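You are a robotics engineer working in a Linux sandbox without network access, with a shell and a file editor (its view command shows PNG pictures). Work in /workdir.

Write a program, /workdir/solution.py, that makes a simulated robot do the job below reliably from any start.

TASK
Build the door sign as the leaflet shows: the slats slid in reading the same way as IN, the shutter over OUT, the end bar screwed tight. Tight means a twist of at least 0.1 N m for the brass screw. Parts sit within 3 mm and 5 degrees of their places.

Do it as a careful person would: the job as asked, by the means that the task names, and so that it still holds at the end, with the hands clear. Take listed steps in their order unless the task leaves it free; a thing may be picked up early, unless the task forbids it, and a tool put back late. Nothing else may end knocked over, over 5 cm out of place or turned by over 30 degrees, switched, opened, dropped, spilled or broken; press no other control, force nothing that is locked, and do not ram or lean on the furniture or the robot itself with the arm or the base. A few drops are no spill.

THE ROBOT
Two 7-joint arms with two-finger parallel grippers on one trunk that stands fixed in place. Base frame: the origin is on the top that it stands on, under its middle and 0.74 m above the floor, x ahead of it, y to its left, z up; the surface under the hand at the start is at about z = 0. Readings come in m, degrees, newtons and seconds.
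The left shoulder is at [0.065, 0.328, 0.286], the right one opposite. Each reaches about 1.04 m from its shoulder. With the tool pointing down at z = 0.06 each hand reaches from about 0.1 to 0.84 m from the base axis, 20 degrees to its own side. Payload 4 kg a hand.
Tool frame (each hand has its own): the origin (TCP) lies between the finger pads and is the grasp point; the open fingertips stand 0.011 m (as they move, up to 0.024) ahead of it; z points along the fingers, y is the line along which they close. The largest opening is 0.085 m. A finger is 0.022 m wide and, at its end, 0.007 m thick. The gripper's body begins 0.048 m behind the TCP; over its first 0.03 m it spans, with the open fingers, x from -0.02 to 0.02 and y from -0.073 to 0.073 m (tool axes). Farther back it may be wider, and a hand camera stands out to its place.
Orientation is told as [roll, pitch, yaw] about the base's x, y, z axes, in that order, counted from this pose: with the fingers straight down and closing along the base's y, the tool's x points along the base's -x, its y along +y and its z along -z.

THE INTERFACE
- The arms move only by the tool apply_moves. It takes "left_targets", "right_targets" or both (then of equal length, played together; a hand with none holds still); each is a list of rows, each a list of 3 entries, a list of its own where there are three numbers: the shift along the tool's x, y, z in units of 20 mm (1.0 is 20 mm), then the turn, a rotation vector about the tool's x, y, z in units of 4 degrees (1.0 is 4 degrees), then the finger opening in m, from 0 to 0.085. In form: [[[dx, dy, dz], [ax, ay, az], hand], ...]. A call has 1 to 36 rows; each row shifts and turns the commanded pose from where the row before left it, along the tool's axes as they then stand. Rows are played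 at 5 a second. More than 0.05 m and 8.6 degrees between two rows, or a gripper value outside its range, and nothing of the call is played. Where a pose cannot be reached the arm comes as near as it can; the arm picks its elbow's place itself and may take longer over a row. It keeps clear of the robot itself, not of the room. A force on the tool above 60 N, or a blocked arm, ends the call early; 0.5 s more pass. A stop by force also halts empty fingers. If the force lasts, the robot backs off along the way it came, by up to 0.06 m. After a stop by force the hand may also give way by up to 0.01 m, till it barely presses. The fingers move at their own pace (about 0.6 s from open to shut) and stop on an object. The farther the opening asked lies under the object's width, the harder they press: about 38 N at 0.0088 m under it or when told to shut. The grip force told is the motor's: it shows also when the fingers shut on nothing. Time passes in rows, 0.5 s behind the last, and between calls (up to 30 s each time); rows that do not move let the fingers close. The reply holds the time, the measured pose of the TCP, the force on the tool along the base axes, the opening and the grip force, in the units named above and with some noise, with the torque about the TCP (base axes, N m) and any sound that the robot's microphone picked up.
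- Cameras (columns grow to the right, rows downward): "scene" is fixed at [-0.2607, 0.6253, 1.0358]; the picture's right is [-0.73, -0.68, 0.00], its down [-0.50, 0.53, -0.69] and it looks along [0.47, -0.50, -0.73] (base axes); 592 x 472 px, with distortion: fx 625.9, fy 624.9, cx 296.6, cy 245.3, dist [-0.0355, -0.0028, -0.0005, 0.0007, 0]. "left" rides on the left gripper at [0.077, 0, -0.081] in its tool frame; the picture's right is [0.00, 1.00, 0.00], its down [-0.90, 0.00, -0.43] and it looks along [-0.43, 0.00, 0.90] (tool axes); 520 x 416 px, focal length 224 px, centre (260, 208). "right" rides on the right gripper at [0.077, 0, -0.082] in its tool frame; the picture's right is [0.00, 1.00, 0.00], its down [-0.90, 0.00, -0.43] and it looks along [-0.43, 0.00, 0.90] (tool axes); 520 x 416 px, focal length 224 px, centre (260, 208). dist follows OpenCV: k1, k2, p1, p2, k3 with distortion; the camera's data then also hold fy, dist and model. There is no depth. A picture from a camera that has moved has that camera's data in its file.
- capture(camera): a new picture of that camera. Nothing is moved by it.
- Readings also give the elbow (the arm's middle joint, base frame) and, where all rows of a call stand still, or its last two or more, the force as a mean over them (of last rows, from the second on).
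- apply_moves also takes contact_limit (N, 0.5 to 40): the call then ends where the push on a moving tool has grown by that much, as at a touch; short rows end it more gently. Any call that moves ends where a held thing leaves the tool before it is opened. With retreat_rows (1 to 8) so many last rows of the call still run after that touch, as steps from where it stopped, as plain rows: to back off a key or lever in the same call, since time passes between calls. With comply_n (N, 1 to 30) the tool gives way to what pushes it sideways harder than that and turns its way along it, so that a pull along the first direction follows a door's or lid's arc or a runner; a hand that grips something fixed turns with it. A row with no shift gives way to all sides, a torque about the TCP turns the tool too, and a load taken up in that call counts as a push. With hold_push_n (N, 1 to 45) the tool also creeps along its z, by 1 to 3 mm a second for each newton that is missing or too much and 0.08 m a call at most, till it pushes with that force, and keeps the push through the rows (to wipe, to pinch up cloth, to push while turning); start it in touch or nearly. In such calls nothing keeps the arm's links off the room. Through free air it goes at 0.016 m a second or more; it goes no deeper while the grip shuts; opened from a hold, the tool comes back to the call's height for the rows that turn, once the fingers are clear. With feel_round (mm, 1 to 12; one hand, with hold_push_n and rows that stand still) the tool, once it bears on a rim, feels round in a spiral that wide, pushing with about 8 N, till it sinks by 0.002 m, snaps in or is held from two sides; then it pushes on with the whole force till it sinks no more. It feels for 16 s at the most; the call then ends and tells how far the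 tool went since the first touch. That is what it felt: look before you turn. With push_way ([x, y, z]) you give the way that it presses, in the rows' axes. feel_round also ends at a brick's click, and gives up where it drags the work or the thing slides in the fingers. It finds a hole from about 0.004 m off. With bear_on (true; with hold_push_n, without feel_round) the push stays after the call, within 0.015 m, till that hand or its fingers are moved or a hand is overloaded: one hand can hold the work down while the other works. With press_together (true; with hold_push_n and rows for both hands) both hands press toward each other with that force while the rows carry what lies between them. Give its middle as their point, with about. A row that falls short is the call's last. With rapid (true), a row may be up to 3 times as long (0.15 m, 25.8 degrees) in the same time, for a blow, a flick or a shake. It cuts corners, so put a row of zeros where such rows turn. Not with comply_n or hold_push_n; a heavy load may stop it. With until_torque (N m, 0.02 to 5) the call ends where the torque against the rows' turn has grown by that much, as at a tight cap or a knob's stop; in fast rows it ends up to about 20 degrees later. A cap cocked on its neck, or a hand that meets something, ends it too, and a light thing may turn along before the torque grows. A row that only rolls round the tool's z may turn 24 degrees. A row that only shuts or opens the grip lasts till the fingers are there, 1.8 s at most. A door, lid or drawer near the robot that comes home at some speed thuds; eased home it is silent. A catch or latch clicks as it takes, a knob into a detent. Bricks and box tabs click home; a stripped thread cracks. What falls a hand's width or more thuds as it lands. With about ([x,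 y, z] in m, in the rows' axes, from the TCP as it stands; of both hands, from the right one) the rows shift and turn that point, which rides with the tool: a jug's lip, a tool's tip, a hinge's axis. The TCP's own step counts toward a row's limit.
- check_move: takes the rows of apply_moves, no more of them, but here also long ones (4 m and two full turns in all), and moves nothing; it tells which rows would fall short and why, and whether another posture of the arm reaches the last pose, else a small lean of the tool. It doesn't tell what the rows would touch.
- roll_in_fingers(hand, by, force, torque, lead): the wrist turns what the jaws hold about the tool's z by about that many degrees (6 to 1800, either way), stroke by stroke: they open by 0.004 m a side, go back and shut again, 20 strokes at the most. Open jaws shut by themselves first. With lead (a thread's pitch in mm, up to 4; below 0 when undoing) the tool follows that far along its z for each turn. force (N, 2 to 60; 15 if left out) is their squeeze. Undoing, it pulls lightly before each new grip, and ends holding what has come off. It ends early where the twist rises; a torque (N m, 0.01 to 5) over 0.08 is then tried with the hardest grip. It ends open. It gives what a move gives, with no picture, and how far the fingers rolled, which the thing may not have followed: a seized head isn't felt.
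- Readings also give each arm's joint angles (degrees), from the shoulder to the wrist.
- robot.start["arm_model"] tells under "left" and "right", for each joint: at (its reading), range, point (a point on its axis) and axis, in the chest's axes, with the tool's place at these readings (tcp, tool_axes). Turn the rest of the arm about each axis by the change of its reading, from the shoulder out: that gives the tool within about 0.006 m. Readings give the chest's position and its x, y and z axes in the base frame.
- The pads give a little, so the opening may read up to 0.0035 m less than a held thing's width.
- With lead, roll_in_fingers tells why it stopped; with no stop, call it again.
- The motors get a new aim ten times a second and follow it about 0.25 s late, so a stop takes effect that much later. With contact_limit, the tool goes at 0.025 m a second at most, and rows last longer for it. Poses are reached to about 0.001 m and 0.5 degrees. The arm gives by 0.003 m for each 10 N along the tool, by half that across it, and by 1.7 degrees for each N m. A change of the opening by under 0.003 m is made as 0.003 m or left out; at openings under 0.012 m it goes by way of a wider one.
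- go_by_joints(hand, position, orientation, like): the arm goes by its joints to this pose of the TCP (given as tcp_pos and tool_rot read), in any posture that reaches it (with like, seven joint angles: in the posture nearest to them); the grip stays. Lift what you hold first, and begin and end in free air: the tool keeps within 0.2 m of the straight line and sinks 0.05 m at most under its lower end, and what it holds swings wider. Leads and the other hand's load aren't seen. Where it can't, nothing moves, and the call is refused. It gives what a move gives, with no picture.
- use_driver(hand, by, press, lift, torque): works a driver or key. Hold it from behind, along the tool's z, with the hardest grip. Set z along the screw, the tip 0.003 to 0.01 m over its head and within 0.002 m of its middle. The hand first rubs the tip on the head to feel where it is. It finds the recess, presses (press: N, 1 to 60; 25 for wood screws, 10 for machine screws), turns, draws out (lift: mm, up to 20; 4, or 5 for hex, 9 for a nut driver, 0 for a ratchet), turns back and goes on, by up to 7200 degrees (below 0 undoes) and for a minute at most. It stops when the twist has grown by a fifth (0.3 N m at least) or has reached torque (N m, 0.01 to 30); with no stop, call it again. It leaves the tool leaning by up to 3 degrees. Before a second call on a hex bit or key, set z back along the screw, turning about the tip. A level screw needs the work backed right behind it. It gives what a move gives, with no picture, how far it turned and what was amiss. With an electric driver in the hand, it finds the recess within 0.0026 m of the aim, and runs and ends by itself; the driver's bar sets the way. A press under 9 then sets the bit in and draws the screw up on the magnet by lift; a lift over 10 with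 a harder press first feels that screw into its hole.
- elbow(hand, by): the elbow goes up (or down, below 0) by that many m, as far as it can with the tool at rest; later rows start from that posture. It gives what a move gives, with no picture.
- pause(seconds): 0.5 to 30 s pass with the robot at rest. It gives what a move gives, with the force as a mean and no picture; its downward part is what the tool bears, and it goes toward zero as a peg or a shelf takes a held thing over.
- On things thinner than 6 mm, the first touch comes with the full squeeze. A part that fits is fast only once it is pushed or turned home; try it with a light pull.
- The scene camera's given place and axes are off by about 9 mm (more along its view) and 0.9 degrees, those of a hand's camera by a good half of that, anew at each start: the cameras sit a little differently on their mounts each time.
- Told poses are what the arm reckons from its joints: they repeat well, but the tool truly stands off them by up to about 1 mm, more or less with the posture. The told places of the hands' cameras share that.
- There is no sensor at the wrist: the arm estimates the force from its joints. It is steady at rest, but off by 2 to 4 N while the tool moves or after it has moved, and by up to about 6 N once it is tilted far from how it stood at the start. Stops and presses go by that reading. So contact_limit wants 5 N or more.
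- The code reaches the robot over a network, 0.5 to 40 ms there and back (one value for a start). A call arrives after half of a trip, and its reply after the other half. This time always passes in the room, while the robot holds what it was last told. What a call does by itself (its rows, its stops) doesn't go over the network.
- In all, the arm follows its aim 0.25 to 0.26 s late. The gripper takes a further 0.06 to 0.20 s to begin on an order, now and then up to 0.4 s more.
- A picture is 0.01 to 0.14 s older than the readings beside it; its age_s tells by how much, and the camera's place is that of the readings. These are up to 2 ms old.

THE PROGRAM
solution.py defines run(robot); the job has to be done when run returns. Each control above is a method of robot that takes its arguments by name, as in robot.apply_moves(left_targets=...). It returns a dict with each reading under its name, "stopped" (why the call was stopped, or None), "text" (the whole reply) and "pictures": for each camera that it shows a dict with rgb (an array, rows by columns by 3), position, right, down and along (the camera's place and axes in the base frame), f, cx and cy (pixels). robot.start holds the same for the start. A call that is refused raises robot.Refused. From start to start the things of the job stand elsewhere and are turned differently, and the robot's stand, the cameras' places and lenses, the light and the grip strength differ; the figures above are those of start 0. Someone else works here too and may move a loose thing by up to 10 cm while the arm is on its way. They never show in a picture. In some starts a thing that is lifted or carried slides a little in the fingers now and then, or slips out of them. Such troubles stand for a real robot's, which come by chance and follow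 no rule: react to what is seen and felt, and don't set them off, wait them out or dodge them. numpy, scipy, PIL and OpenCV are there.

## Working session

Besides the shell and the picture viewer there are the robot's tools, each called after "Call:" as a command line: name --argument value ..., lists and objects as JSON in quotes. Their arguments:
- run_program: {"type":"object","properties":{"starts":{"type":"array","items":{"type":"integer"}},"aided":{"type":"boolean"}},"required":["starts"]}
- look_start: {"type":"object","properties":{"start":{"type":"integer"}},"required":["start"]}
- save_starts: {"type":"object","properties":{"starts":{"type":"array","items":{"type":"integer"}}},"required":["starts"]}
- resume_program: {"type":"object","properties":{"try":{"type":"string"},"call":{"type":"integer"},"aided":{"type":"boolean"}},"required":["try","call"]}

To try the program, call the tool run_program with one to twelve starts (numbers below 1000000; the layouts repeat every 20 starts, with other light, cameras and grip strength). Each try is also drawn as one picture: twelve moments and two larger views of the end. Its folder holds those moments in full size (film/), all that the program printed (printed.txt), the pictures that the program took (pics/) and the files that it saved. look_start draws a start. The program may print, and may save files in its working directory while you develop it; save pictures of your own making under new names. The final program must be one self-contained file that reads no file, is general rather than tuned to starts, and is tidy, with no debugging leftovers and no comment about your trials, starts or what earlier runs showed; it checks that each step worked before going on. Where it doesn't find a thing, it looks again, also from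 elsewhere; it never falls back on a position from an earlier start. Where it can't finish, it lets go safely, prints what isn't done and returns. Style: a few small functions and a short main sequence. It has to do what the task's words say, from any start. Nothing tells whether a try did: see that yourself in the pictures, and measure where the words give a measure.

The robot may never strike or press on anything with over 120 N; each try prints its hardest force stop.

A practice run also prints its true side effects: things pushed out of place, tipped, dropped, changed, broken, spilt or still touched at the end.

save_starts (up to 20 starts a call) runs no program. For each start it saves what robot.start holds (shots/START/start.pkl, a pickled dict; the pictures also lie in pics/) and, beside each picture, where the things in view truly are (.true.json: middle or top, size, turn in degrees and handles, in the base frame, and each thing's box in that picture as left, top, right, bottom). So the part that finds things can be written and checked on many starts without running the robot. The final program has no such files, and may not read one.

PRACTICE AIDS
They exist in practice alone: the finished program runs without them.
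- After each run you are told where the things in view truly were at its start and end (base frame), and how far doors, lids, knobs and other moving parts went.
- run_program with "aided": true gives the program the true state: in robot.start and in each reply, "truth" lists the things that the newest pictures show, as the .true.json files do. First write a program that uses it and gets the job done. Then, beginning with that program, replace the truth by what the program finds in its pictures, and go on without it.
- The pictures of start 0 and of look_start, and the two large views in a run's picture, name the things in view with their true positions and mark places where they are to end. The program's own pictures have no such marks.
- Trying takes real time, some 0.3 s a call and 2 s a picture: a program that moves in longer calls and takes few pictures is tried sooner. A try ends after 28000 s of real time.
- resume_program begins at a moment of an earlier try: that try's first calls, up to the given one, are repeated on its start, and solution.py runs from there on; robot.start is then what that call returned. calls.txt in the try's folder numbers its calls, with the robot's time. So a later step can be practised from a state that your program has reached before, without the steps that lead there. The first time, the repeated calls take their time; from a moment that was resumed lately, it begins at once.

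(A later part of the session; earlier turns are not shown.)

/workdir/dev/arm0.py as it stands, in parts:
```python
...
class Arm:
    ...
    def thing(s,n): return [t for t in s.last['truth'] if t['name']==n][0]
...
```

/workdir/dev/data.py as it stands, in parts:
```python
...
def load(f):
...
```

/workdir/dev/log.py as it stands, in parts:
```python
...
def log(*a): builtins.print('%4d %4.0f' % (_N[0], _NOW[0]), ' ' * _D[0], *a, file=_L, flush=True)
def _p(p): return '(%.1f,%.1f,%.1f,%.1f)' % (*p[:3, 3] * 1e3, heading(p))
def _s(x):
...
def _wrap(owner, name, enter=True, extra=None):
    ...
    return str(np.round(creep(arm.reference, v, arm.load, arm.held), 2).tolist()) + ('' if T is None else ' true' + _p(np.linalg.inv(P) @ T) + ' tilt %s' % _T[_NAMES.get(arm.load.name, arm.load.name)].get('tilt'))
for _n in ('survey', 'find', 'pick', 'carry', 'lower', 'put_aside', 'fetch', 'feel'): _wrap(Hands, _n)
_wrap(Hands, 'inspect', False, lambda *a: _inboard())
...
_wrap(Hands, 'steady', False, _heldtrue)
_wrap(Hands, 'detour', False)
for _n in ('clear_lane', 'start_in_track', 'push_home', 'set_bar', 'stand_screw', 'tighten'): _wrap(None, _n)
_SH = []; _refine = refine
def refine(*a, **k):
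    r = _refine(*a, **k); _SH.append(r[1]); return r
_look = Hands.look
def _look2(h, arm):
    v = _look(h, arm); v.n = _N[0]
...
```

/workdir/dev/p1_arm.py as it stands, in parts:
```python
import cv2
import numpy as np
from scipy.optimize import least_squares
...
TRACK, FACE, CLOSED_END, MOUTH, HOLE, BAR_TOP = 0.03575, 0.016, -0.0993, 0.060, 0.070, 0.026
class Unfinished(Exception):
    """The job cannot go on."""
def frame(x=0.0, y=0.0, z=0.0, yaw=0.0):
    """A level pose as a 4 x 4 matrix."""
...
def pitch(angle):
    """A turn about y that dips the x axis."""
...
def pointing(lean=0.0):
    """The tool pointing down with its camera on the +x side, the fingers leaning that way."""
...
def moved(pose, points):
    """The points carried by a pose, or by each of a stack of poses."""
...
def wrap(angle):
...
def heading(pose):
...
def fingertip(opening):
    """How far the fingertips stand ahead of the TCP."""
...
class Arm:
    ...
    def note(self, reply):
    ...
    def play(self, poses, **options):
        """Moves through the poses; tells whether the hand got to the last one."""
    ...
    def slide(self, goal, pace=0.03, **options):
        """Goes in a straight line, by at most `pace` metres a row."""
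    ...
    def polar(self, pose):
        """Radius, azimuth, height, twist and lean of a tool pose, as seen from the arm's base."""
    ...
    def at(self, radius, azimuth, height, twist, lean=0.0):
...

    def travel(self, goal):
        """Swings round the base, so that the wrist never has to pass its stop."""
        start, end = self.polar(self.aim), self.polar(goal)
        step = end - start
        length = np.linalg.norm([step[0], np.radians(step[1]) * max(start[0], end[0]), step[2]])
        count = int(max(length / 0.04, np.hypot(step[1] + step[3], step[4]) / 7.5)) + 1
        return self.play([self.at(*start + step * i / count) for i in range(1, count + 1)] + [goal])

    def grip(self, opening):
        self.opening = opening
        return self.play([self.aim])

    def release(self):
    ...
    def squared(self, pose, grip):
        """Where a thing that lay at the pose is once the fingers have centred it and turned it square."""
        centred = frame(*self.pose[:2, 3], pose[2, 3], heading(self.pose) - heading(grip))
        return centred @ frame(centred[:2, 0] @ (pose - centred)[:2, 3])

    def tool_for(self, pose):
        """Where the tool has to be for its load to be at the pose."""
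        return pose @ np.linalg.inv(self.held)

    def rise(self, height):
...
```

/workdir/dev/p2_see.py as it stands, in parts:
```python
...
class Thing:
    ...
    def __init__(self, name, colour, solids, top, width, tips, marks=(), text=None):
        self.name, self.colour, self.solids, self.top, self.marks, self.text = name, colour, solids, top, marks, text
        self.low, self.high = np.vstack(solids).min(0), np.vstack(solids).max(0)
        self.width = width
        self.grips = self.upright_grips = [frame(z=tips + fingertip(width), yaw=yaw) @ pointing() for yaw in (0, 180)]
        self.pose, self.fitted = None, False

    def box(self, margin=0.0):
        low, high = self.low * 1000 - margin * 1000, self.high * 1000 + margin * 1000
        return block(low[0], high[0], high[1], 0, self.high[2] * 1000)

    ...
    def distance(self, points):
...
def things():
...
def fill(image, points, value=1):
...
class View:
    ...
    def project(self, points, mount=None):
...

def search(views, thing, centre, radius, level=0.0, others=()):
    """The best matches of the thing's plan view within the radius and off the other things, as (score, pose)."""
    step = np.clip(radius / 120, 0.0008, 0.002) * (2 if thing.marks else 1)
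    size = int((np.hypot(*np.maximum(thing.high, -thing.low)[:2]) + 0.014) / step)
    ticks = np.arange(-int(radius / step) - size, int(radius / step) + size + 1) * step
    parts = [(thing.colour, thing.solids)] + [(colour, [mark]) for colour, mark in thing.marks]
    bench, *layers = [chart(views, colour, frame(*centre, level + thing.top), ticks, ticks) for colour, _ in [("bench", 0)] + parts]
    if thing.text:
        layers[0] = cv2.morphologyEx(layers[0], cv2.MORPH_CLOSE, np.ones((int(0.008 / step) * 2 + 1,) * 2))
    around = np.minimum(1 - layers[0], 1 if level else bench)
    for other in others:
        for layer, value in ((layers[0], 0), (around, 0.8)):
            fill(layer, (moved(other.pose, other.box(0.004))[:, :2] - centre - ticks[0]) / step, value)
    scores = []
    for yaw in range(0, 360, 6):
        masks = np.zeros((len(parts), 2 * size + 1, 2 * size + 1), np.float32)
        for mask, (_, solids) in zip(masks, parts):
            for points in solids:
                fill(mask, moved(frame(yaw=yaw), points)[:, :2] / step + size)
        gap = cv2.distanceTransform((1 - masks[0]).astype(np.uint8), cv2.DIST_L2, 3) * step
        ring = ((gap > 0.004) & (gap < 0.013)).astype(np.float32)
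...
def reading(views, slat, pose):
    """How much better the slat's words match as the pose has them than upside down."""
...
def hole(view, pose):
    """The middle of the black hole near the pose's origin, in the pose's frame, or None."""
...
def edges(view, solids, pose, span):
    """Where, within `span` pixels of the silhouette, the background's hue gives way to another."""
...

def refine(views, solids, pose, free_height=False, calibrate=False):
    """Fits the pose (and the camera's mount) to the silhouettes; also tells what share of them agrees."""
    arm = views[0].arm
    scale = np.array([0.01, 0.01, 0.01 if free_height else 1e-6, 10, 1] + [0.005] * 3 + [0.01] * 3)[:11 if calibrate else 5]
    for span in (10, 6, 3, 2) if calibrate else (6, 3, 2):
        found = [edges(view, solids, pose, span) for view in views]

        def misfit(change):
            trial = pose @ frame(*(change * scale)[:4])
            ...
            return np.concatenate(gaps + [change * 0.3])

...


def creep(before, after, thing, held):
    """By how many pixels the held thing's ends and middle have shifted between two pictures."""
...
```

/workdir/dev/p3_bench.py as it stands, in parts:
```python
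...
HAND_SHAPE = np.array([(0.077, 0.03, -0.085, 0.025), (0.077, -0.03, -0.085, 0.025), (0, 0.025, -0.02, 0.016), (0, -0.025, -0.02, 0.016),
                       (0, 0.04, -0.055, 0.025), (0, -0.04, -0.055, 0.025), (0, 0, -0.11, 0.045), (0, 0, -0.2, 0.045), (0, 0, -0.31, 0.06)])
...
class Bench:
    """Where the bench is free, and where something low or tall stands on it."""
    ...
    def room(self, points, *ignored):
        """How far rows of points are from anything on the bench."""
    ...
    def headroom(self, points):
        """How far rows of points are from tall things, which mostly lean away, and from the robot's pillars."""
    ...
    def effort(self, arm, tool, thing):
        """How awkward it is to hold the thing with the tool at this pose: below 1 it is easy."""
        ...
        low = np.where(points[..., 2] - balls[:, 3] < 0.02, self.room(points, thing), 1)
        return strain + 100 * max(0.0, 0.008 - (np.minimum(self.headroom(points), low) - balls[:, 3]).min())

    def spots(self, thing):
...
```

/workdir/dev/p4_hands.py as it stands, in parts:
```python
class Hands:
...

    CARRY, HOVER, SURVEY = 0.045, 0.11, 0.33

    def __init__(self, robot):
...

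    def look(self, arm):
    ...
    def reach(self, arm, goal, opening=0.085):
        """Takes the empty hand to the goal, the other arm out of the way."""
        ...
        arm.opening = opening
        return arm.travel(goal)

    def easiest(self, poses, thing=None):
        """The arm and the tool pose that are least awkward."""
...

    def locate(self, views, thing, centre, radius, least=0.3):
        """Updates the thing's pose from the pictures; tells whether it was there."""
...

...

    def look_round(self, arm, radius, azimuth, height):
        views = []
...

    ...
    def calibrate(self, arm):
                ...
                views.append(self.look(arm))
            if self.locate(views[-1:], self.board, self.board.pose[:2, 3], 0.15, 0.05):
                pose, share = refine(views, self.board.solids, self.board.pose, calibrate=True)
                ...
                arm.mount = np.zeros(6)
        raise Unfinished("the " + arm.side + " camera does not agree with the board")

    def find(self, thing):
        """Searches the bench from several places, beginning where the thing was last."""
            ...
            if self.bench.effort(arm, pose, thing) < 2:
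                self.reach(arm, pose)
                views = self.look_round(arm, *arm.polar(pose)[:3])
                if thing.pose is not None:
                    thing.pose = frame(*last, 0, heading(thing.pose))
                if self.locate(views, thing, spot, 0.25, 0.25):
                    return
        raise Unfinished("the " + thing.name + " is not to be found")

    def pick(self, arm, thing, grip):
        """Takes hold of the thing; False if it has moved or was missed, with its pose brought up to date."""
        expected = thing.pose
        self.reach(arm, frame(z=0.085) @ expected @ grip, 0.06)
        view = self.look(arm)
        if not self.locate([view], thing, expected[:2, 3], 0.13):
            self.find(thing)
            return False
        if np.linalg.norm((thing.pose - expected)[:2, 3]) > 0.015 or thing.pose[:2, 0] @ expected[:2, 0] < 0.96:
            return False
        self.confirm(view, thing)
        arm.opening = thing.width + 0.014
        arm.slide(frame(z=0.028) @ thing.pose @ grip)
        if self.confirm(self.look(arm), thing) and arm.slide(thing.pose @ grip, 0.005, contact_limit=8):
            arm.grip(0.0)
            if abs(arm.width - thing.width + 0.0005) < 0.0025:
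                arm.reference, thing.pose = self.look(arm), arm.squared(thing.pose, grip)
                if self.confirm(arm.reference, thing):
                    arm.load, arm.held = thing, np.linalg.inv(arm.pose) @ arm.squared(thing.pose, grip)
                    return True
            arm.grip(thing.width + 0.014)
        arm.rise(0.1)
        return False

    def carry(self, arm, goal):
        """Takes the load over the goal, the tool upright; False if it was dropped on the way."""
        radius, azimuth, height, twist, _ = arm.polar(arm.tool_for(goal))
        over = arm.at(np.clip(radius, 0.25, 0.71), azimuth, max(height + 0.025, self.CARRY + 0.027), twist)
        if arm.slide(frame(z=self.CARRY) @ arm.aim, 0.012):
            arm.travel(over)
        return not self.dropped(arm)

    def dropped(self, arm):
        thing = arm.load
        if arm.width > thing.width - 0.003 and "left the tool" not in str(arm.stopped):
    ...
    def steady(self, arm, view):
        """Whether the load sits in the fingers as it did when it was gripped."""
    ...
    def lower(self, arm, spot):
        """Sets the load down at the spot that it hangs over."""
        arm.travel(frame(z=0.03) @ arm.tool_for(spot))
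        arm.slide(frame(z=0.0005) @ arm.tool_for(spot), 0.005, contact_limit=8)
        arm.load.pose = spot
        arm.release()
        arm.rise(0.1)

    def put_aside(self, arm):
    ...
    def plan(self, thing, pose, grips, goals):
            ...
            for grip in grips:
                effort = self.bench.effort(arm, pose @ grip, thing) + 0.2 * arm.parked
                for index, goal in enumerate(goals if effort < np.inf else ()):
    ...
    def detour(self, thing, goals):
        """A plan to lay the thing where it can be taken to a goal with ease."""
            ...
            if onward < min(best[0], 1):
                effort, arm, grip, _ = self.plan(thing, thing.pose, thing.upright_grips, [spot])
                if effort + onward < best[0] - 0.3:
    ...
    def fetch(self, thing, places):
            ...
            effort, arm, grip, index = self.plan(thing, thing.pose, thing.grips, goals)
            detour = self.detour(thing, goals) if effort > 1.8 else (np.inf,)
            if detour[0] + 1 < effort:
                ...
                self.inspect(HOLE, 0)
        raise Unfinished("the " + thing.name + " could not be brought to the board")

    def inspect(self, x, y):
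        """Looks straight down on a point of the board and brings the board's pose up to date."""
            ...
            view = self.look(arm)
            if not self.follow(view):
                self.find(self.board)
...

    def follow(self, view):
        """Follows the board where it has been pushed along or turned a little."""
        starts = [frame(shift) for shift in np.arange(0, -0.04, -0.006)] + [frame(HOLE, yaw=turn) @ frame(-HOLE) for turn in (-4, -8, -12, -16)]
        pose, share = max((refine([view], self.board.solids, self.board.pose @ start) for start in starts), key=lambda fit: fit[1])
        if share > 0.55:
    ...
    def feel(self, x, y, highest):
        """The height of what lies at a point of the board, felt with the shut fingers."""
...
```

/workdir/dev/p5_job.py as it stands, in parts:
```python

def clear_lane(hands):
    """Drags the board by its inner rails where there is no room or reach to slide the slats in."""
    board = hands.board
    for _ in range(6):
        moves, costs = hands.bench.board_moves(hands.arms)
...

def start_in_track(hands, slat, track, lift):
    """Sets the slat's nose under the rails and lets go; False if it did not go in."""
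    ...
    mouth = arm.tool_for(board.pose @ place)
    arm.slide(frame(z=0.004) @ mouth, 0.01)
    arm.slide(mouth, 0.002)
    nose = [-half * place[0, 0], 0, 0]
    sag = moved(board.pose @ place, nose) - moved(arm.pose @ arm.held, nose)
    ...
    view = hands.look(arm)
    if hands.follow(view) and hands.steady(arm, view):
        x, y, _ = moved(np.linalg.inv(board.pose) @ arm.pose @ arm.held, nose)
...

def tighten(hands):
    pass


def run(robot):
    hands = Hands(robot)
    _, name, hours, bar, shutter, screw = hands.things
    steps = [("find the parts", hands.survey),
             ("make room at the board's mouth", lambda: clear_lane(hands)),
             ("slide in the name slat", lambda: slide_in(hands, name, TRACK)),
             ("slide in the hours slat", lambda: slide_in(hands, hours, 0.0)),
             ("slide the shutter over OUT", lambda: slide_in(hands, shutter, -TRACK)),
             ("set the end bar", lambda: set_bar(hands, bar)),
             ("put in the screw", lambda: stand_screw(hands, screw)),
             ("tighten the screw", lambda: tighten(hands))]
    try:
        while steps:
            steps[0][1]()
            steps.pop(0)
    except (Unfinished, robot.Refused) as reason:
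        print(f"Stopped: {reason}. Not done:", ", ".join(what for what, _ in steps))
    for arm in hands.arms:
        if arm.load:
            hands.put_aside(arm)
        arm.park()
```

```bash
cd /workdir
python3 - <<'E'
p='dev/p1_arm.py'; s=open(p).read()
old=s[s.index("    def travel(self, goal):"):s.index("    def grip(self, opening):")]
new='''    def sweep(self, goal, pace, bow=np.zeros(5)):
        """Poses that swing round the base to the goal, so that the wrist never has to pass its stop."""
        start, end = self.polar(self.aim), self.polar(goal)
        most = abs(end - start) + 4 * abs(bow)
        length = np.linalg.norm([most[0], np.radians(most[1]) * max(start[0], end[0]), most[2]])
        turn = np.hypot(abs((end - start)[[1, 3]].sum()) + 4 * abs(bow[[1, 3]].sum()), most[4])
        shares = np.linspace(0, 1, int(max(length / pace, turn / 7.5)) + 2)[1:]
        return np.array([self.at(*start + (end - start) * t + 4 * t * (1 - t) * bow) for t in shares])

    def travel(self, goal, bow=np.zeros(5)):
        return self.play([*self.sweep(goal, 0.04, bow), goal])

'''
s=s.replace(old,new)
old=s[s.index("        centred = frame(*self.pose[:2, 3]"):s.index("    def tool_for")]
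new='''        square = frame(yaw=heading(self.pose) - heading(pose @ grip)) @ pose
        square[:3, 3] = pose[:3, 3]
        return square @ frame(0, square[:3, 1] @ (self.pose - square)[:3, 3])

'''
s=s.replace(old,new)
s=s.replace('''    def tool_for(self, pose):''','''    def lifted(self, tool, height):
        """The tool pose shifted so that the lowest point of its load is at the height."""
        return frame(z=height - moved(tool @ self.held, self.load.corners)[:, 2].min()) @ tool

    def tool_for(self, pose):''')
open(p,'w').write(s)

p='dev/p2_see.py'; s=open(p).read()
s=s.replace('''        self.low, self.high = np.vstack(solids).min(0), np.vstack(solids).max(0)
        self.width = width
        self.grips = self.upright_grips = [frame(z=tips + fingertip(width), yaw=yaw) @ pointing() for yaw in (0, 180)]
''','''        self.corners, self.width = np.vstack(solids), width
        self.low, self.high = self.corners.min(0), self.corners.max(0)
        self.grips = [frame(z=tips + fingertip(width), yaw=yaw) @ pointing() for yaw in (0, 180)]
        self.spare_grips = [frame(along * -self.low[0]) @ grip for along in (0, 0.35, -0.35, 0.7, -0.7) for grip in self.grips]
''')
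s=s.replace('''    def box(self, margin=0.0):''','''    @property
    def raised(self):
        """Whether it lies on something other than the bench."""
        return self.pose[2, 3] > 0.001

    def box(self, margin=0.0):''')
s=s.replace('''def search(views, thing, centre, radius, level=0.0, others=()):
    """The best matches of the thing's plan view within the radius and off the other things, as (score, pose)."""''','''def search(views, thing, centre, radius, level=0.0, taken=()):
    """The best matches of the thing's plan view within the radius and off the places taken, as (score, pose)."""''')
s=s.replace('''    for other in others:
        for layer, value in ((layers[0], 0), (around, 0.8)):
            fill(layer, (moved(other.pose, other.box(0.004))[:, :2] - centre - ticks[0]) / step, value)''','''    for corners in taken:
        for layer, value in ((layers[0], 0), (around, 0.8)):
            fill(layer, (corners[:, :2] - centre - ticks[0]) / step, value)''')
old=s[s.index("def refine("):s.index("def creep(")]
new='''def refine(views, solids, pose, raised=False, guesses=None):
    """Fits the pose to the silhouettes and tells what share of them agrees.

    A raised thing's height and slope are fitted too. Given a guess for each view, so is the camera's mount.
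    """
    arm = views[0].arm
    scale = np.array([0.01, 0.01, 0.01 * raised, 10, 5 * raised, 1] + [0.005] * 3 + [0.01] * 3)[:12 if guesses else 6]
    for span in (10, 6, 3, 2) if guesses or raised else (6, 3, 2):
        found = [edges(view, solids, guesses[i] if guesses and span == 10 else pose, span) for i, view in enumerate(views)]

        def changed(change):
            return pose @ frame(*change[:4]) @ pitch(change[4]), arm.mount + change[6:] if guesses else None

        def misfit(change):
            trial, mount = changed(change * scale)
            gaps = [(view.project(moved(trial, points), mount) * normals).sum(1) + change[5] - seen
                    for view, (points, normals, seen, _) in zip(views, found)]
            return np.concatenate(gaps + [change * 0.3])

        result = least_squares(misfit, np.zeros(len(scale)), loss="cauchy", f_scale=span / 5, max_nfev=15)
        pose, mount = changed(result.x * scale)
        if guesses:
            arm.mount = mount
    return pose, ((abs(result.fun) < 1).sum() - len(scale)) / max(sum(visible for *_, visible in found), 20)


'''
s=s.replace(old,new)
open(p,'w').write(s)

p='dev/p3_bench.py'; s=open(p).read()
s=s.replace('''        return strain + 100 * max(0.0, 0.008 - (np.minimum(self.headroom(points), low) - balls[:, 3]).min())
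''','''        gap = (np.minimum(self.headroom(points), low) - balls[:, 3]).min()
        return strain + 100 * max(0.0, 0.008 - gap) + 500 * max(0.0, -gap)

    def route(self, arm, goal):
        """The bow of a sweep that keeps off tall things and takes a load over few others; also whether those are high."""
        start, end, board, options = arm.polar(arm.aim), arm.polar(goal), self.things[0], []
        shallow = [thing for thing in self.things if thing.pose is not None and thing.high[2] < 0.017 and not thing.raised]
        for out, aside, early in product((0, -0.05, 0.05, -0.1, 0.1, -0.16, 0.16), (0, -8, 8, -16, 16, -28, 28), (0, -0.25, 0.25)):
            bow = np.array([out, aside, 0, early * (end - start)[3], 0])
            poses = arm.sweep(goal, 0.04, bow)
            radii = np.linalg.norm(poses[:, :2, 3] - arm.base, axis=1)
            tight = np.maximum(0.015 + HAND_SHAPE[:, 3] - self.headroom(moved(poses, HAND_SHAPE[:, :3])), 0).max(1)
            cost, high = 100 * tight.sum() + 1000 * (radii.min() < min(0.25, start[0], end[0]) - 0.001 or radii.max() > 0.73), False
            if arm.load:
                rim = moved(poses @ arm.held, arm.load.rim())
                tracks = (board.distance(rim) < 0.008) & (moved(np.linalg.inv(board.pose), rim)[..., 0] < MOUTH + 0.004)
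                high = (tracks | (self.room(rim, arm.load, board, *shallow) < 0.005)).any()
                over = tracks.any(1).sum() * 2 + (self.room(rim, arm.load, board) < 0.008).any(1).sum() + (board.distance(rim) < 0).any(1).sum()
                cost += 2 * over + 5 * high + 500 * np.maximum(0.01 - self.headroom(rim), 0).max(1).sum()
            if cost == 0 and not options:
                return bow, high
            options.append((cost + len(poses) + 10 * abs(out) + abs(aside) / 20 + abs(early), bow, high))
        return min(options, key=lambda option: option[0])[1:]
''')
open(p,'w').write(s)
p='dev/p1_arm.py'; s=open(p).read()
s=s.replace("import cv2\n","from itertools import product\n\nimport cv2\n"); open(p,'w').write(s)

p='dev/p4_hands.py'; s=open(p).read()
s=s.replace("    CARRY, HOVER, SURVEY = 0.045, 0.11, 0.33\n","    SURVEY = 0.33\n")
s=s.replace("        return arm.travel(goal)\n","        return arm.travel(goal, self.bench.route(arm, goal)[0]) if self.bench else arm.travel(goal)\n")
old=s[s.index("    def locate(self"):s.index("    def look_round")]
new='''    def locate(self, views, thing, centre, radius, least=0.3, levels=(0.0,)):
        """Updates the thing's pose from the pictures; tells whether it was there."""
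        others = [other for other in self.things if other is not thing and other.pose is not None]
        fits = [(0.0, None)]
        for level in levels:
            taken = [moved(other.pose, other.solids[1] if level and other is self.board else other.box(0.004))
                     for other in others if not (level and thing.text)]
            for score, rough in search(views, thing, centre, radius, level, taken)[:2]:
                for turned in (rough, rough @ frame(0.022, yaw=180)) if thing.name == "screw" else (rough,):
                    pose, share = refine(views, thing.solids, turned, level > 0)
                    if not level or (pose[2, 3] > 0.003 and self.bench.room(moved(pose, thing.rim()[None]), thing).min() < 0.005):
                        fits.append((score * share, pose))
        quality, pose = max(fits, key=lambda fit: fit[0])
        if quality < least:
            return False
        if thing.text:
            pose = pose @ frame(yaw=180 * (reading(views, thing, pose) < 0))
        elif thing.colour == "grey" and thing.pose is not None:
            pose = pose @ frame(yaw=180 * (pose[:2, 0] @ thing.pose[:2, 0] < 0))
        thing.pose = pose
        return True

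    def confirm(self, view, thing):
        """Refines the thing's pose where it still lies about as expected."""
        pose, share = refine([view], thing.solids, thing.pose)
        if share < (0.55 if thing is self.board else 0.4):
            return False
        middle = hole(view, pose @ frame(z=thing.top)) if thing.name == "end bar" else None
        thing.pose = pose if middle is None else pose @ frame(middle[0])
        return True

'''
s=s.replace(old,new)
old=s[s.index("            if self.locate(views[-1:], self.board"):s.index('        raise Unfinished("the " + arm.side + " camera')]
new='''            guesses = [self.board.pose for view in views if self.locate([view], self.board, self.board.pose[:2, 3], 0.15, 0.05)]
            if len(guesses) == len(views):
                pose, share = refine(views, self.board.solids, guesses[2], guesses=guesses)
                if share > 0.65:
                    self.board.pose = pose
                    return views
                arm.mount = np.zeros(6)
'''
s=s.replace(old,new)
old=s[s.index("                self.reach(arm, pose)\n                views = self.look_round"):s.index('        raise Unfinished("the " + thing.name + " is not to be found")')]
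new='''                self.reach(arm, pose)
                views = self.look_round(arm, *arm.polar(pose)[:3])
                if thing is not self.board:
                    self.follow(views)
                if self.locate(views, thing, spot, 0.25, 0.25, (0.0,) if thing is self.board else (0.0, FACE)):
                    return
'''
s=s.replace(old,new)
old=s[s.index("    def pick(self"):s.index("    def dropped(self")]
new='''    def pick(self, arm, thing, grip):
        """Takes hold of the thing; False if it has moved or was missed, with its pose brought up to date."""
        expected = thing.pose
        self.reach(arm, frame(z=0.085) @ expected @ grip, 0.06)
        view = self.look(arm)
        if not ((thing.raised or self.locate([view], thing, expected[:2, 3], 0.13)) and self.confirm(view, thing)):
            self.find(thing)
            return False
        if np.linalg.norm((thing.pose - expected)[:2, 3]) > 0.015 or thing.pose[:2, 0] @ expected[:2, 0] < 0.9:
            return False
        arm.opening = thing.width + 0.014
        arm.slide(frame(z=0.028) @ thing.pose @ grip)
        if self.confirm(self.look(arm), thing) and arm.slide(thing.pose @ grip, 0.005, contact_limit=8):
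            arm.grip(0.0)
            if abs(arm.width - thing.width + 0.0005) < (0.008 if thing.raised else 0.0025):
                arm.reference, thing.pose = self.look(arm), arm.squared(thing.pose, grip)
                self.confirm(arm.reference, thing)
                arm.load, arm.held = thing, np.linalg.inv(arm.pose) @ arm.squared(thing.pose, grip)
                return True
            arm.grip(thing.width + 0.014)
        arm.rise(0.1)
        return False

    def carry(self, arm, goal):
        """Takes the load gently over the goal, the tool upright; False if it was dropped on the way."""
        radius, azimuth, height, twist, _ = arm.polar(arm.tool_for(goal))
        over = arm.at(np.clip(radius, 0.25, 0.71), azimuth, height, twist)
        bow, high = self.bench.route(arm, over)
        height = 0.009 + max(0.036 if high else FACE, *(moved(pose, arm.load.corners)[:, 2].min() for pose in (goal, arm.aim @ arm.held)))
        if arm.slide(arm.lifted(arm.aim, height), 0.008):
            arm.play([arm.lifted(pose, height) for pose in [*arm.sweep(over, 0.025, bow), over]])
        return not self.dropped(arm)

'''
s=s.replace(old,new)
s=s.replace('''        arm.travel(frame(z=0.03) @ arm.tool_for(spot))
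        arm.slide(frame(z=0.0005) @ arm.tool_for(spot), 0.005, contact_limit=8)
        arm.load.pose = spot
        arm.release()
        arm.rise(0.1)
''','''        if arm.slide(frame(z=0.022) @ arm.tool_for(spot), 0.02):
            arm.slide(frame(z=0.0003) @ arm.tool_for(spot), 0.005, contact_limit=6)
        if not self.dropped(arm):
            arm.load.pose = spot
            arm.release()
            arm.rise(0.1)
''')
s=s.replace("effort = self.bench.effort(arm, pose @ grip, thing) + 0.2 * arm.parked","effort = self.bench.effort(arm, pose @ grip, thing) + 0.2 * arm.parked + 5 * abs(grip[0, 3])")
s=s.replace("thing.upright_grips, [spot])","thing.spare_grips, [spot])")
old=s[s.index("            detour = self.detour(thing, goals) if"):s.index('        raise Unfinished("the " + thing.name + " could not be brought')]
new='''            detour = self.detour(thing, goals) if effort > 1.8 or thing.raised else (np.inf,)
            if detour[0] + 1 < (np.inf if thing.raised else effort):
                _, arm, grip, spot = detour
                if self.pick(arm, thing, grip) and self.carry(arm, spot):
                    self.lower(arm, spot)
            elif arm is None:
                break
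            elif self.pick(arm, thing, grip) and self.carry(arm, self.board.pose @ frame(0.015) @ places[index]):
                view = self.look(arm)
                there = self.confirm(view, self.board)
                if there and self.steady(arm, view):
                    return arm, places[index]
                if not there:
                    self.locate([view], self.board, self.board.pose[:2, 3], 0.13, 0.15)
                self.put_aside(arm)
                if not there:
                    self.inspect(HOLE, 0)
                    self.clear_lane()
'''
s=s.replace(old,new)
s=s.replace("if not self.follow(view):","if not self.follow([view]):").replace("def follow(self, view):","def follow(self, views):").replace("refine([view], self.board.solids, self.board.pose @ start)","refine(views, self.board.solids, self.board.pose @ start)")
p5=open('dev/p5_job.py').read()
old=p5[p5.index("def clear_lane"):p5.index("def start_in_track")]
p5=p5.replace(old,'').replace("lambda: clear_lane(hands)","hands.clear_lane").replace("hands.follow(view)","hands.follow([view])")
body=old.replace("def clear_lane(hands)","def clear_lane(self)").replace("hands.","self.").rstrip()+"\n"
body=body.replace("for _ in range(6):","for _ in range(0 if any(thing.fitted for thing in self.things) else 6):")
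s+="\n"+"".join("    "+l if l.strip() else l for l in body.splitlines(True))
open(p,'w').write(s)
p5=p5.replace("    arm.slide(frame(z=0.004) @ mouth, 0.01)\n    arm.slide(mouth, 0.002)\n","    if not (arm.slide(frame(z=0.005) @ mouth, 0.01) and arm.slide(mouth, 0.002)) and hands.dropped(arm):\n        return False\n")
p5=p5.replace('''def tighten(hands):
    pass
''','''def tighten(hands):
    """Rolls the screw down between the fingertips until the loose board turns along with it."""
    board = hands.board
    for _ in range(6):
        before = board.pose
        arm, pose = hands.easiest([before @ frame(HOLE, 0, BAR_TOP + fingertip(0.02), yaw) @ pointing() for yaw in (0, 180)])
        hands.reach(arm, frame(z=0.05) @ pose, 0.022)
        hands.confirm(hands.look(arm), board)
        pose = board.pose @ np.linalg.inv(before) @ pose
        arm.slide(frame(z=0.004) @ pose, 0.01)
        arm.slide(frame(z=-0.003) @ pose, 0.001, contact_limit=5)
        height = arm.pose[2, 3] + 0.0014
        radius, azimuth = arm.polar(pose)[:2]
        start = arm.at(radius, azimuth, height, 75)
        arm.slide(frame(z=0.004) @ arm.aim)
        arm.travel(frame(z=0.003) @ start)
        arm.slide(start, 0.001)
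        arm.slide(frame(*(start - arm.pose)[:3, 3] * 0.7) @ start)
        for _ in range(3):
            arm.note(hands.robot.roll_in_fingers(hand=arm.side, by=1200, force=15, torque=0.08, lead=0.01))
            if arm.stopped:
                break
        arm.aim, arm.opening = arm.pose, 0.022
        arm.rise(0.1)
        hands.inspect(HOLE, 0)
        if wrap(heading(before) - heading(board.pose)) > 2 and hands.feel(HOLE, 0, 0.037) < 0.031:
            return
    raise Unfinished("the screw does not get tight")
''')
open('dev/p5_job.py','w').write(p5)
p='dev/log.py'; s=open(p).read()
s=s.replace("'fetch', 'feel')","'fetch', 'feel', 'clear_lane')").replace("for _n in ('clear_lane', ","for _n in (")
s=s.replace("def _p(p): return '(%.1f,%.1f,%.1f,%.1f)' % (*p[:3, 3] * 1e3, heading(p))","def _p(p): return '(%.1f,%.1f,%.1f,%.1f%s)' % (*p[:3, 3] * 1e3, heading(p), ' p%.0f' % np.degrees(np.arcsin(p[2, 0])) if abs(p[2, 0]) > .02 else '')")
s=s.replace("_wrap(Hands, 'detour', False)","_wrap(Hands, 'detour', False)\n_route = Bench.route\ndef _route2(b, arm, goal):\n    r = _route(b, arm, goal)\n    if r[0].any() or r[1]: log('route', _s(r))\n    return r\nBench.route = _route2")
open(p,'w').write(s)
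E
grep -n "'roll'" dev/log.py; dev/build.sh log; python3 -c "import solution"; rm -f log.txt; grep -n "lead\|stopped" runs/01[3-7]_start0/log.txt | cut -c1-330 | head -12
```

```text
81:            if name == 'roll_in_fingers': log('roll', k, r['stopped'], r.get('fingers rolled'), [l for l in r['text'].split('\n') if 'roll' in l or 'sound' in l][:3])
runs/013_start0/log.txt:6:#touch r [335.9 -68.6  24.7] err [-0.4  0.3  4. ] [-0.1 -0.1  0.1] F [1.0, 0.4, 0.8] M [-0.03, 0.12, 0.21] w 0.0223 0.1 q [-19  67 -50 109   8  38 107] t 112.3 stopped in row 6 (right hand): the force on the tool changed by as muc []
runs/013_start0/log.txt:21:#touch r [335.6 -69.8  24.8] err [ 0.1 -0.4  4.1] [-0.1 -0.1  0.1] F [0.8, -0.3, 1.5] M [-0.11, -0.11, 0.07] w 0.0215 0.1 q [-20  67 -50 110   8  37 106] t 122.6 stopped in row 6 (right hand): the force on the tool changed by as muc []
runs/013_start0/log.txt:36:#touch r [335.1 -70.1  24.6] err [ 0.1 -0.3  3.9] [-0.1 -0.1  0.1] F [0.7, 0.2, 0.2] M [0.05, -0.08, 0.17] w 0.0223 0.3 q [-20  67 -51 110   9  37 105] t 133.1 stopped in row 6 (right hand): the force on the tool changed by as muc []
runs/013_start0/log.txt:51:#touch r [334.7 -70.8  23.9] err [-0.3  0.6  4.1] [ 0.1 -0.1 -0. ] F [1.1, -0.2, 1.5] M [-0.1, -0.07, 0.22] w 0.0215 0.1 q [-24  72 -53 109   9  39 108] t 143.2 stopped in row 5 (right hand): the force on the tool changed by as muc []
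runs/013_start0/log.txt:59:# r [334.2 -71.1  32.4] err [-0.5 -0.3  6.9] [0.  0.  0.1] F [0.7, -0.3, 0.4] M [0.02, -0.08, 0.15] w 0.0 30.2 q [-24  71 -54 109   9  39 107] t 147.7 stopped in row 1 (right hand): the held thing left the tool; the comma []
runs/013_start0/log.txt:66:#touch r [341.2 -78.8  24. ] err [ 0.6 -0.3  4.2] [ 0.1 -0.1 -0.3] F [1.0, 0.9, 1.5] M [-0.12, -0.02, 0.24] w 0.022 0.1 q [-25  72 -53 108  10  40 107] t 152.8 stopped in row 6 (right hand): the force on the tool changed by as muc []
runs/013_start0/log.txt:81:#touch r [340.1 -78.7  24. ] err [-0.5 -0.   4.2] [ 0.1 -0.1  0.4] F [1.5, 0.8, 2.0] M [-0.08, -0.17, 0.31] w 0.0223 0.1 q [-25  73 -54 108  11  41 107] t 162.9 stopped in row 6 (right hand): the force on the tool changed by as muc []
runs/013_start0/log.txt:96:#touch r [341.7 -80.9  22.8] err [0.2 0.  4.1] [-0.1  0.2 -0.1] F [1.7, 0.0, 2.1] M [-0.12, -0.12, 0.26] w 0.0223 0.3 q [-27  77 -55 105  10  44 109] t 174.4 stopped in row 6 (right hand): the force on the tool changed by as muc []
runs/013_start0/log.txt:111:#touch r [342.1 -81.3  22.8] err [ 0.4 -0.3  4.1] [-0.1  0.2 -0. ] F [-0.1, -0.8, 2.2] M [0.01, -0.22, 0.02] w 0.0223 0.1 q [-27  78 -55 105  11  45 109] t 184.7 stopped in row 6 (right hand): the force on the tool changed by as muc []
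runs/014_start0/log.txt:2:in r [233.7  13.8  62.8] err [ 0.2 -0.1  8.4] [-0.1 -0.1  0.1] F [0.2, 0.1, 2.2] M [0.07, 0.15, -0.03] w 0.0107 37.8 q [ 47  49   5  95 -28  69 -23] t 118.5 stopped in row 7 (right hand): the force on the tool changed by as muc []
runs/014_start0/log.txt:16:{'stopped': 'the grip shut on nothing', 'time': 125.5, 'right_ft_force': [-0.1, -1.1, 1.3], 'right_moment': [0.06, 0.1, -0.08], 'right_grip_width': 0.0, 'right_gripper_force': 30.7, "right joints allow a turn about the tool's z of": [160.0, -300.0], 'taken': '', 'right_mean force': [0.13, -1.04, 1.98],
runs/014_start0/log.txt:22:{'stopped': 'the jaws are shut, and hold nothing', 'time': 127.6, 'right_ft_force': [-0.1, -1.2, 1.2], 'right_moment': [0.08, 0.1, -0.08], 'right_grip_width': 0.0, 'right_gripper_force': 30.7, "right joints allow a turn about the tool's z of": [160.0, -300.0], 'taken': '', 'right_mean force': [-0.14, -
```

```bash
cd /workdir; grep -h -o "'stopped': [^,]*,\|'fingers rolled': [^,]*," runs/01[5-7]_start0/log.txt | head -20; grep -h -i "roll" runs/01[5-7]_start0/log.txt | cut -c1-250 | head -12; grep -n "roll_in" runs/01[5-7]_start0/solution.py | cut -c1-220
```

```text
'stopped': None,
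'fingers rolled': 860.0,
'stopped': None,
'fingers rolled': 900.0,
'stopped': 'the twist at the wrist rose to the torque asked for',
'fingers rolled': 193.0,
'stopped': 'the twist at the wrist rose to the torque asked for',
'fingers rolled': 332.0,
'stopped': 'it turns too hard,
'fingers rolled': 224.0,
roll_in_fingers r [213.4  14.8  52.3] err [ 1.   0.6 -2.4] [   0.2   -0.8 -140.8] F [-0.6, 0.8, -0.2] M [-0.14, 0.02, 0.0] w 0.0159 0.2 q [  98   40   46  120  -45   40 -160] t 185.5  []
{'stopped': None, 'time': 185.5, 'right_ft_force': [-0.6, 0.8, -0.2], 'right_moment': [-0.14, 0.02, 0.0], 'right_grip_width': 0.0159, 'right_gripper_force': 0.2, "right joints allow a turn about the tool's z of": [160.0, -300.0], 'taken': '', 'right_
roll_in_fingers r [211.7  14.8  51. ] err [-1.7  0.  -1.3] [-0.   0.4 -0.8] F [0.9, -0.3, 0.3] M [-0.04, 0.05, -0.02] w 0.0159 0.1 q [  98   40   45  120  -45   40 -162] t 255.2  []
{'stopped': None, 'time': 255.2, 'right_ft_force': [0.9, -0.3, 0.3], 'right_moment': [-0.04, 0.05, -0.02], 'right_grip_width': 0.0159, 'right_gripper_force': 0.1, "right joints allow a turn about the tool's z of": [160.0, -300.0], 'taken': '', 'right
roll_in_fingers r [212.5  14.4  50.4] err [ 0.8 -0.4 -0.6] [  0.8   1.6 144.4] F [-0.1, -0.3, -0.2] M [-0.04, 0.02, 0.02] w 0.0159 0.1 q [ 69  33   5 118  -6  29 -55] t 289.8 the twist at the wrist rose to the torque asked for []
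{'stopped': 'the twist at the wrist rose to the torque asked for', 'time': 289.8, 'right_ft_force': [-0.1, -0.3, -0.2], 'right_moment': [-0.04, 0.02, 0.02], 'right_grip_width': 0.0159, 'right_gripper_force': 0.1, "right joints allow a turn about the 
roll_in_fingers r [211.2  16.1  50.4] err [-1.3  1.7  0. ] [ 0.3  0.3 11.1] F [0.4, 0.2, -0.2] M [-0.04, 0.1, -0.04] w 0.0159 0.1 q [ 67  34   2 118  -3  29 -47] t 346.5 the twist at the wrist rose to the torque asked for []
{'stopped': 'the twist at the wrist rose to the torque asked for', 'time': 346.5, 'right_ft_force': [0.4, 0.2, -0.2], 'right_moment': [-0.04, 0.1, -0.04], 'right_grip_width': 0.0159, 'right_gripper_force': 0.1, "right joints allow a turn about the to
roll_in_fingers r [210.6  14.5  50.3] err [-1.9  0.  -1.6] [ 1.000e-01 -1.000e-01 -1.242e+02] F [0.4, -0.3, 0.2] M [0.02, 0.12, -0.02] w 0.0159 0.0 q [ 73  33   9 119 -10  28 -40] t 308.4 it turns too hard, or the strokes slip, at about 0.18 N m []
{'stopped': 'it turns too hard, or the strokes slip, at about 0.18 N m', 'time': 308.4, 'right_ft_force': [0.4, -0.3, 0.2], 'right_moment': [0.02, 0.12, -0.02], 'right_grip_width': 0.0159, 'right_gripper_force': 0.0, 'right hand out of reach, approac
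runs/015_start0/solution.py:72:        call(a,'roll_in_fingers',hand='right',by=900,lead=.8,torque=.15); a.cap(); a.truth('brass screw','end bar','door sign board')
runs/016_start0/solution.py:64:    call(a,'roll_in_fingers',hand='right',by=900,lead=.01); a.cap(); a.truth('brass screw','door sign board')
```

Call:
run_program --starts '[0,3,8,11,15,9]' --aided true

```text
start 0: the program ran to its end; ended at 595 s after 330 calls; force stops 8, the hardest at 82 N; side effects: none; picture: runs/023_start0/film.png
truly, at the start (base frame, m): door sign board middle [0.21, 0.083, 0.012], turned -88.0 degrees; name slat middle [0.468, 0.16, 0.006], turned -90.0 degrees; hours slat middle [0.373, 0.062, 0.006], turned 118.0 degrees; shutter middle [0.34, -0.152, 0.011], turned 117.0 degrees; end bar middle [0.478, -0.025, 0.008], turned 7.0 degrees; brass screw middle [0.382, 0.208, 0.004], turned 147.0 degrees; screw holder middle [0.418, -0.135, 0.009], turned -90.0 degrees; leaflet middle [0.632, 0.07, 0.133], turned -90.0 degrees; cross screwdriver middle [0.218, 0.29, 0.015], turned -156.0 degrees; letter c middle [0.441, 0.401, 0.008], turned -104.0 degrees; mug middle [0.65, -0.31, 0.048], turned 130.0 degrees; letter e middle [0.433, 0.48, 0.008], turned -84.0 degrees; letter i middle [0.441, 0.56, 0.008], turned -110.0 degrees
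truly, at the end (base frame, m): door sign board middle [0.209, 0.086, 0.012], turned -88.0 degrees; name slat middle [0.244, 0.108, 0.022], turned -88.0 degrees; hours slat middle [0.208, 0.107, 0.022], turned -88.0 degrees; shutter middle [0.171, 0.146, 0.027], turned 92.0 degrees; end bar middle [0.211, 0.017, 0.018], turned -88.0 degrees; cross screwdriver middle [0.218, 0.29, 0.015], turned -156.0 degrees; name board middle [0.298, 0.68, 0.013], turned -90.0 degrees; letter e middle [0.433, 0.48, 0.008], turned -84.0 degrees; letter i middle [0.441, 0.56, 0.008], turned -110.0 degrees; letter a middle [0.433, 0.64, 0.008], turned -80.0 degrees
Stopped: the screw could not be brought to the board. Not done: put in the screw, tighten the screw

start 3: the program ran to its end; ended at 538 s after 309 calls; force stops 0; side effects: none; picture: runs/023_start3/film.png
truly, at the start (base frame, m): door sign board middle [0.171, 0.112, 0.012], turned -99.0 degrees; name slat middle [0.422, 0.196, 0.006], turned -89.0 degrees; hours slat middle [0.323, 0.123, 0.006], turned -89.0 degrees; shutter middle [0.401, -0.046, 0.011], turned 158.0 degrees; end bar middle [0.282, -0.24, 0.008], turned -100.0 degrees; brass screw middle [0.324, -0.079, 0.004], turned -169.0 degrees; leaflet middle [0.57, 0.134, 0.133], turned -92.0 degrees; letter c middle [0.391, 0.401, 0.008], turned -104.0 degrees; letter e middle [0.383, 0.48, 0.008], turned -84.0 degrees; screw holder middle [0.368, -0.135, 0.009], turned -90.0 degrees; cross screwdriver middle [0.227, 0.342, 0.015], turned 176.0 degrees; insulating tape middle [0.61, 0.51, 0.01], turned 90.0 degrees; letter i middle [0.391, 0.56, 0.008], turned -110.0 degrees; mug middle [0.6, -0.31, 0.048], turned 130.0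 degrees; letter a middle [0.383, 0.64, 0.008], turned -80.0 degrees
truly, at the end (base frame, m): door sign board middle [0.175, 0.134, 0.012], turned -99.0 degrees; name slat middle [0.213, 0.149, 0.022], turned -98.0 degrees; hours slat middle [0.325, 0.104, 0.006], turned -90.0 degrees; shutter middle [0.401, -0.046, 0.011], turned 158.0 degrees; end bar middle [0.282, -0.24, 0.008], turned -100.0 degrees; brass screw middle [0.324, -0.079, 0.004], turned -169.0 degrees; cross screwdriver middle [0.227, 0.342, 0.015], turned 176.0 degrees; name board middle [0.248, 0.68, 0.013], turned -90.0 degrees; letter c middle [0.391, 0.401, 0.008], turned -104.0 degrees
Stopped: the hours slat could not be brought to the board. Not done: slide in the hours slat, slide the shutter over OUT, set the end bar, put in the screw, tighten the screw

start 8: the program ran to its end; ended at 295 s after 131 calls; force stops 0; side effects: none; picture: runs/023_start8/film.png
truly, at the start (base frame, m): door sign board middle [0.237, 0.114, 0.012], turned -44.0 degrees; name slat middle [0.489, 0.055, 0.006], turned 87.0 degrees; hours slat middle [0.431, 0.213, 0.006], turned -93.0 degrees; shutter middle [0.178, -0.135, 0.011], turned 107.0 degrees; end bar middle [0.327, -0.24, 0.008], turned -143.0 degrees; brass screw middle [0.404, -0.043, 0.004], turned -77.0 degrees; leaflet middle [0.635, 0.096, 0.133], turned -90.0 degrees; letter c middle [0.441, 0.401, 0.008], turned -104.0 degrees; screw holder middle [0.418, -0.135, 0.009], turned -90.0 degrees; cross screwdriver middle [0.268, 0.346, 0.015], turned -145.0 degrees; letter e middle [0.433, 0.48, 0.008], turned -84.0 degrees; letter i middle [0.441, 0.56, 0.008], turned -110.0 degrees; insulating tape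 middle [0.66, 0.51, 0.01], turned 90.0 degrees; mug middle [0.65, -0.31, 0.048], turned 130.0 degrees
truly, at the end (base frame, m): door sign board middle [0.198, 0.066, 0.012], turned -40.0 degrees; hours slat middle [0.431, 0.213, 0.006], turned -93.0 degrees; shutter middle [0.178, -0.135, 0.011], turned 107.0 degrees; end bar middle [0.327, -0.24, 0.008], turned -143.0 degrees; brass screw middle [0.404, -0.043, 0.004], turned -77.0 degrees; cross screwdriver middle [0.268, 0.346, 0.015], turned -145.0 degrees; name board middle [0.298, 0.68, 0.013], turned -90.0 degrees; letter e middle [0.433, 0.48, 0.008], turned -84.0 degrees; letter c middle [0.441, 0.401, 0.008], turned -104.0 degrees
Stopped: the name slat is not slid home. Not done: slide in the name slat, slide in the hours slat, slide the shutter over OUT, set the end bar, put in the screw, tighten the screw

start 11: the program ran to its end; ended at 477 s after 269 calls; force stops 0; side effects: none; picture: runs/023_start11/film.png
truly, at the start (base frame, m): door sign board middle [0.243, 0.131, 0.012], turned -104.0 degrees; name slat middle [0.462, 0.129, 0.006], turned -86.0 degrees; hours slat middle [0.373, 0.165, 0.006], turned -99.0 degrees; shutter middle [0.307, -0.108, 0.011], turned -82.0 degrees; end bar middle [0.335, -0.227, 0.008], turned 145.0 degrees; brass screw middle [0.543, -0.194, 0.004], turned 66.0 degrees; cross screwdriver middle [0.381, 0.303, 0.015], turned 178.0 degrees; screw holder middle [0.418, -0.135, 0.009], turned -90.0 degrees; letter c middle [0.441, 0.401, 0.008], turned -104.0 degrees; leaflet middle [0.623, 0.075, 0.133], turned -92.0 degrees; letter e middle [0.433, 0.48, 0.008], turned -84.0 degrees; letter i middle [0.441, 0.56, 0.008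], turned -110.0 degrees; mug middle [0.65, -0.31, 0.048], turned 130.0 degrees; insulating tape middle [0.66, 0.51, 0.01], turned 90.0 degrees
truly, at the end (base frame, m): door sign board middle [0.243, 0.132, 0.012], turned -104.0 degrees; name slat middle [0.283, 0.144, 0.022], turned -104.0 degrees; hours slat middle [0.183, -0.105, 0.006], turned -60.0 degrees; shutter middle [0.307, -0.108, 0.011], turned -82.0 degrees; end bar middle [0.335, -0.227, 0.008], turned 145.0 degrees
Stopped: the hours slat could not be brought to the board. Not done: slide in the hours slat, slide the shutter over OUT, set the end bar, put in the screw, tighten the screw

start 15: the program ran to its end; ended at 369 s after 165 calls; force stops 0; side effects: none; picture: runs/023_start15/film.png
truly, at the start (base frame, m): door sign board middle [0.224, 0.078, 0.012], turned 8.0 degrees; name slat middle [0.478, 0.155, 0.006], turned -92.0 degrees; hours slat middle [0.41, 0.179, 0.006], turned -85.0 degrees; shutter middle [0.2, -0.055, 0.011], turned 170.0 degrees; end bar middle [0.245, -0.205, 0.008], turned 25.0 degrees; brass screw middle [0.317, -0.045, 0.004], turned 71.0 degrees; letter c middle [0.441, 0.401, 0.008], turned -104.0 degrees; leaflet middle [0.621, 0.033, 0.133], turned -89.0 degrees; screw holder middle [0.418, -0.135, 0.009], turned -90.0 degrees; letter e middle [0.433, 0.48, 0.008], turned -84.0 degrees; cross screwdriver middle [0.271, 0.269, 0.015], turned -155.0 degrees; insulating tape middle [0.66, 0.51, 0.01], turned 90.0 degrees; letter i middle [0.441, 0.56, 0.008], turned -110.0 degrees; mug middle [0.65, -0.31, 0.048], turned 130.0 degrees; letter a middle [0.433, 0.64, 0.008], turned -80.0 degrees
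truly, at the end (base frame, m): door sign board middle [0.224, 0.078, 0.012], turned 8.0 degrees; name slat middle [0.478, 0.155, 0.006], turned -92.0 degrees; hours slat middle [0.41, 0.179, 0.006], turned -85.0 degrees; shutter middle [0.2, -0.055, 0.011], turned 170.0 degrees; end bar middle [0.245, -0.205, 0.008], turned 25.0 degrees; name board middle [0.298, 0.68, 0.013], turned -90.0 degrees; cross screwdriver middle [0.271, 0.269, 0.015], turned -155.0 degrees; letter e middle [0.433, 0.48, 0.008], turned -84.0 degrees; letter c middle [0.441, 0.401, 0.008], turned -104.0 degrees
Stopped: the name slat could not be brought to the board. Not done: slide in the name slat, slide in the hours slat, slide the shutter over OUT, set the end bar, put in the screw, tighten the screw

start 9: the program ran to its end; ended at 301 s after 137 calls; force stops 0; side effects: none; picture: runs/023_start9/film.png
truly, at the start (base frame, m): door sign board middle [0.2, 0.006, 0.012], turned 59.0 degrees; name slat middle [0.465, 0.142, 0.006], turned 104.0 degrees; hours slat middle [0.383, 0.068, 0.006], turned -89.0 degrees; shutter middle [0.28, -0.307, 0.011], turned 117.0 degrees; end bar middle [0.48, -0.132, 0.008], turned 12.0 degrees; brass screw middle [0.442, 0.002, 0.004], turned 28.0 degrees; mug middle [0.65, -0.36, 0.048], turned 130.0 degrees; cross screwdriver middle [0.295, 0.234, 0.015], turned 180.0 degrees; leaflet middle [0.632, 0.02, 0.133], turned -90.0 degrees; screw holder middle [0.418, -0.185, 0.009], turned -90.0 degrees; letter c middle [0.441, 0.351, 0.008], turned -104.0 degrees; light switch rocker middle [0.736, -0.35, 0.553], turned to 7.0 degrees (shut -7.0, open 7.0); letter e middle [0.433, 0.43, 0.008], turned -84.0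 degrees; letter i middle [0.441, 0.51, 0.008], turned -110.0 degrees
truly, at the end (base frame, m): door sign board middle [0.132, -0.186, 0.012], turned 64.0 degrees; name slat middle [0.091, -0.188, 0.022], turned 64.0 degrees; hours slat middle [0.383, 0.068, 0.006], turned -89.0 degrees; shutter middle [0.28, -0.307, 0.011], turned 117.0 degrees; end bar middle [0.48, -0.132, 0.008], turned 12.0 degrees; name board middle [0.298, 0.63, 0.013], turned -90.0 degrees; cross screwdriver middle [0.295, 0.234, 0.015], turned 180.0 degrees; letter e middle [0.433, 0.43, 0.008], turned -84.0 degrees; letter a middle [0.433, 0.59, 0.008], turned -80.0 degrees; letter i middle [0.441, 0.51, 0.008], turned -110.0 degrees
truly, parts that move: light switch rocker turns from -7 (shut) to 7 (open) degrees: 7 at the start, 7 to 7 on the way, 7 at the end
Stopped: the name slat is not slid home. Not done: slide in the name slat, slide in the hours slat, slide the shutter over OUT, set the end bar, put in the screw, tighten the screw
```

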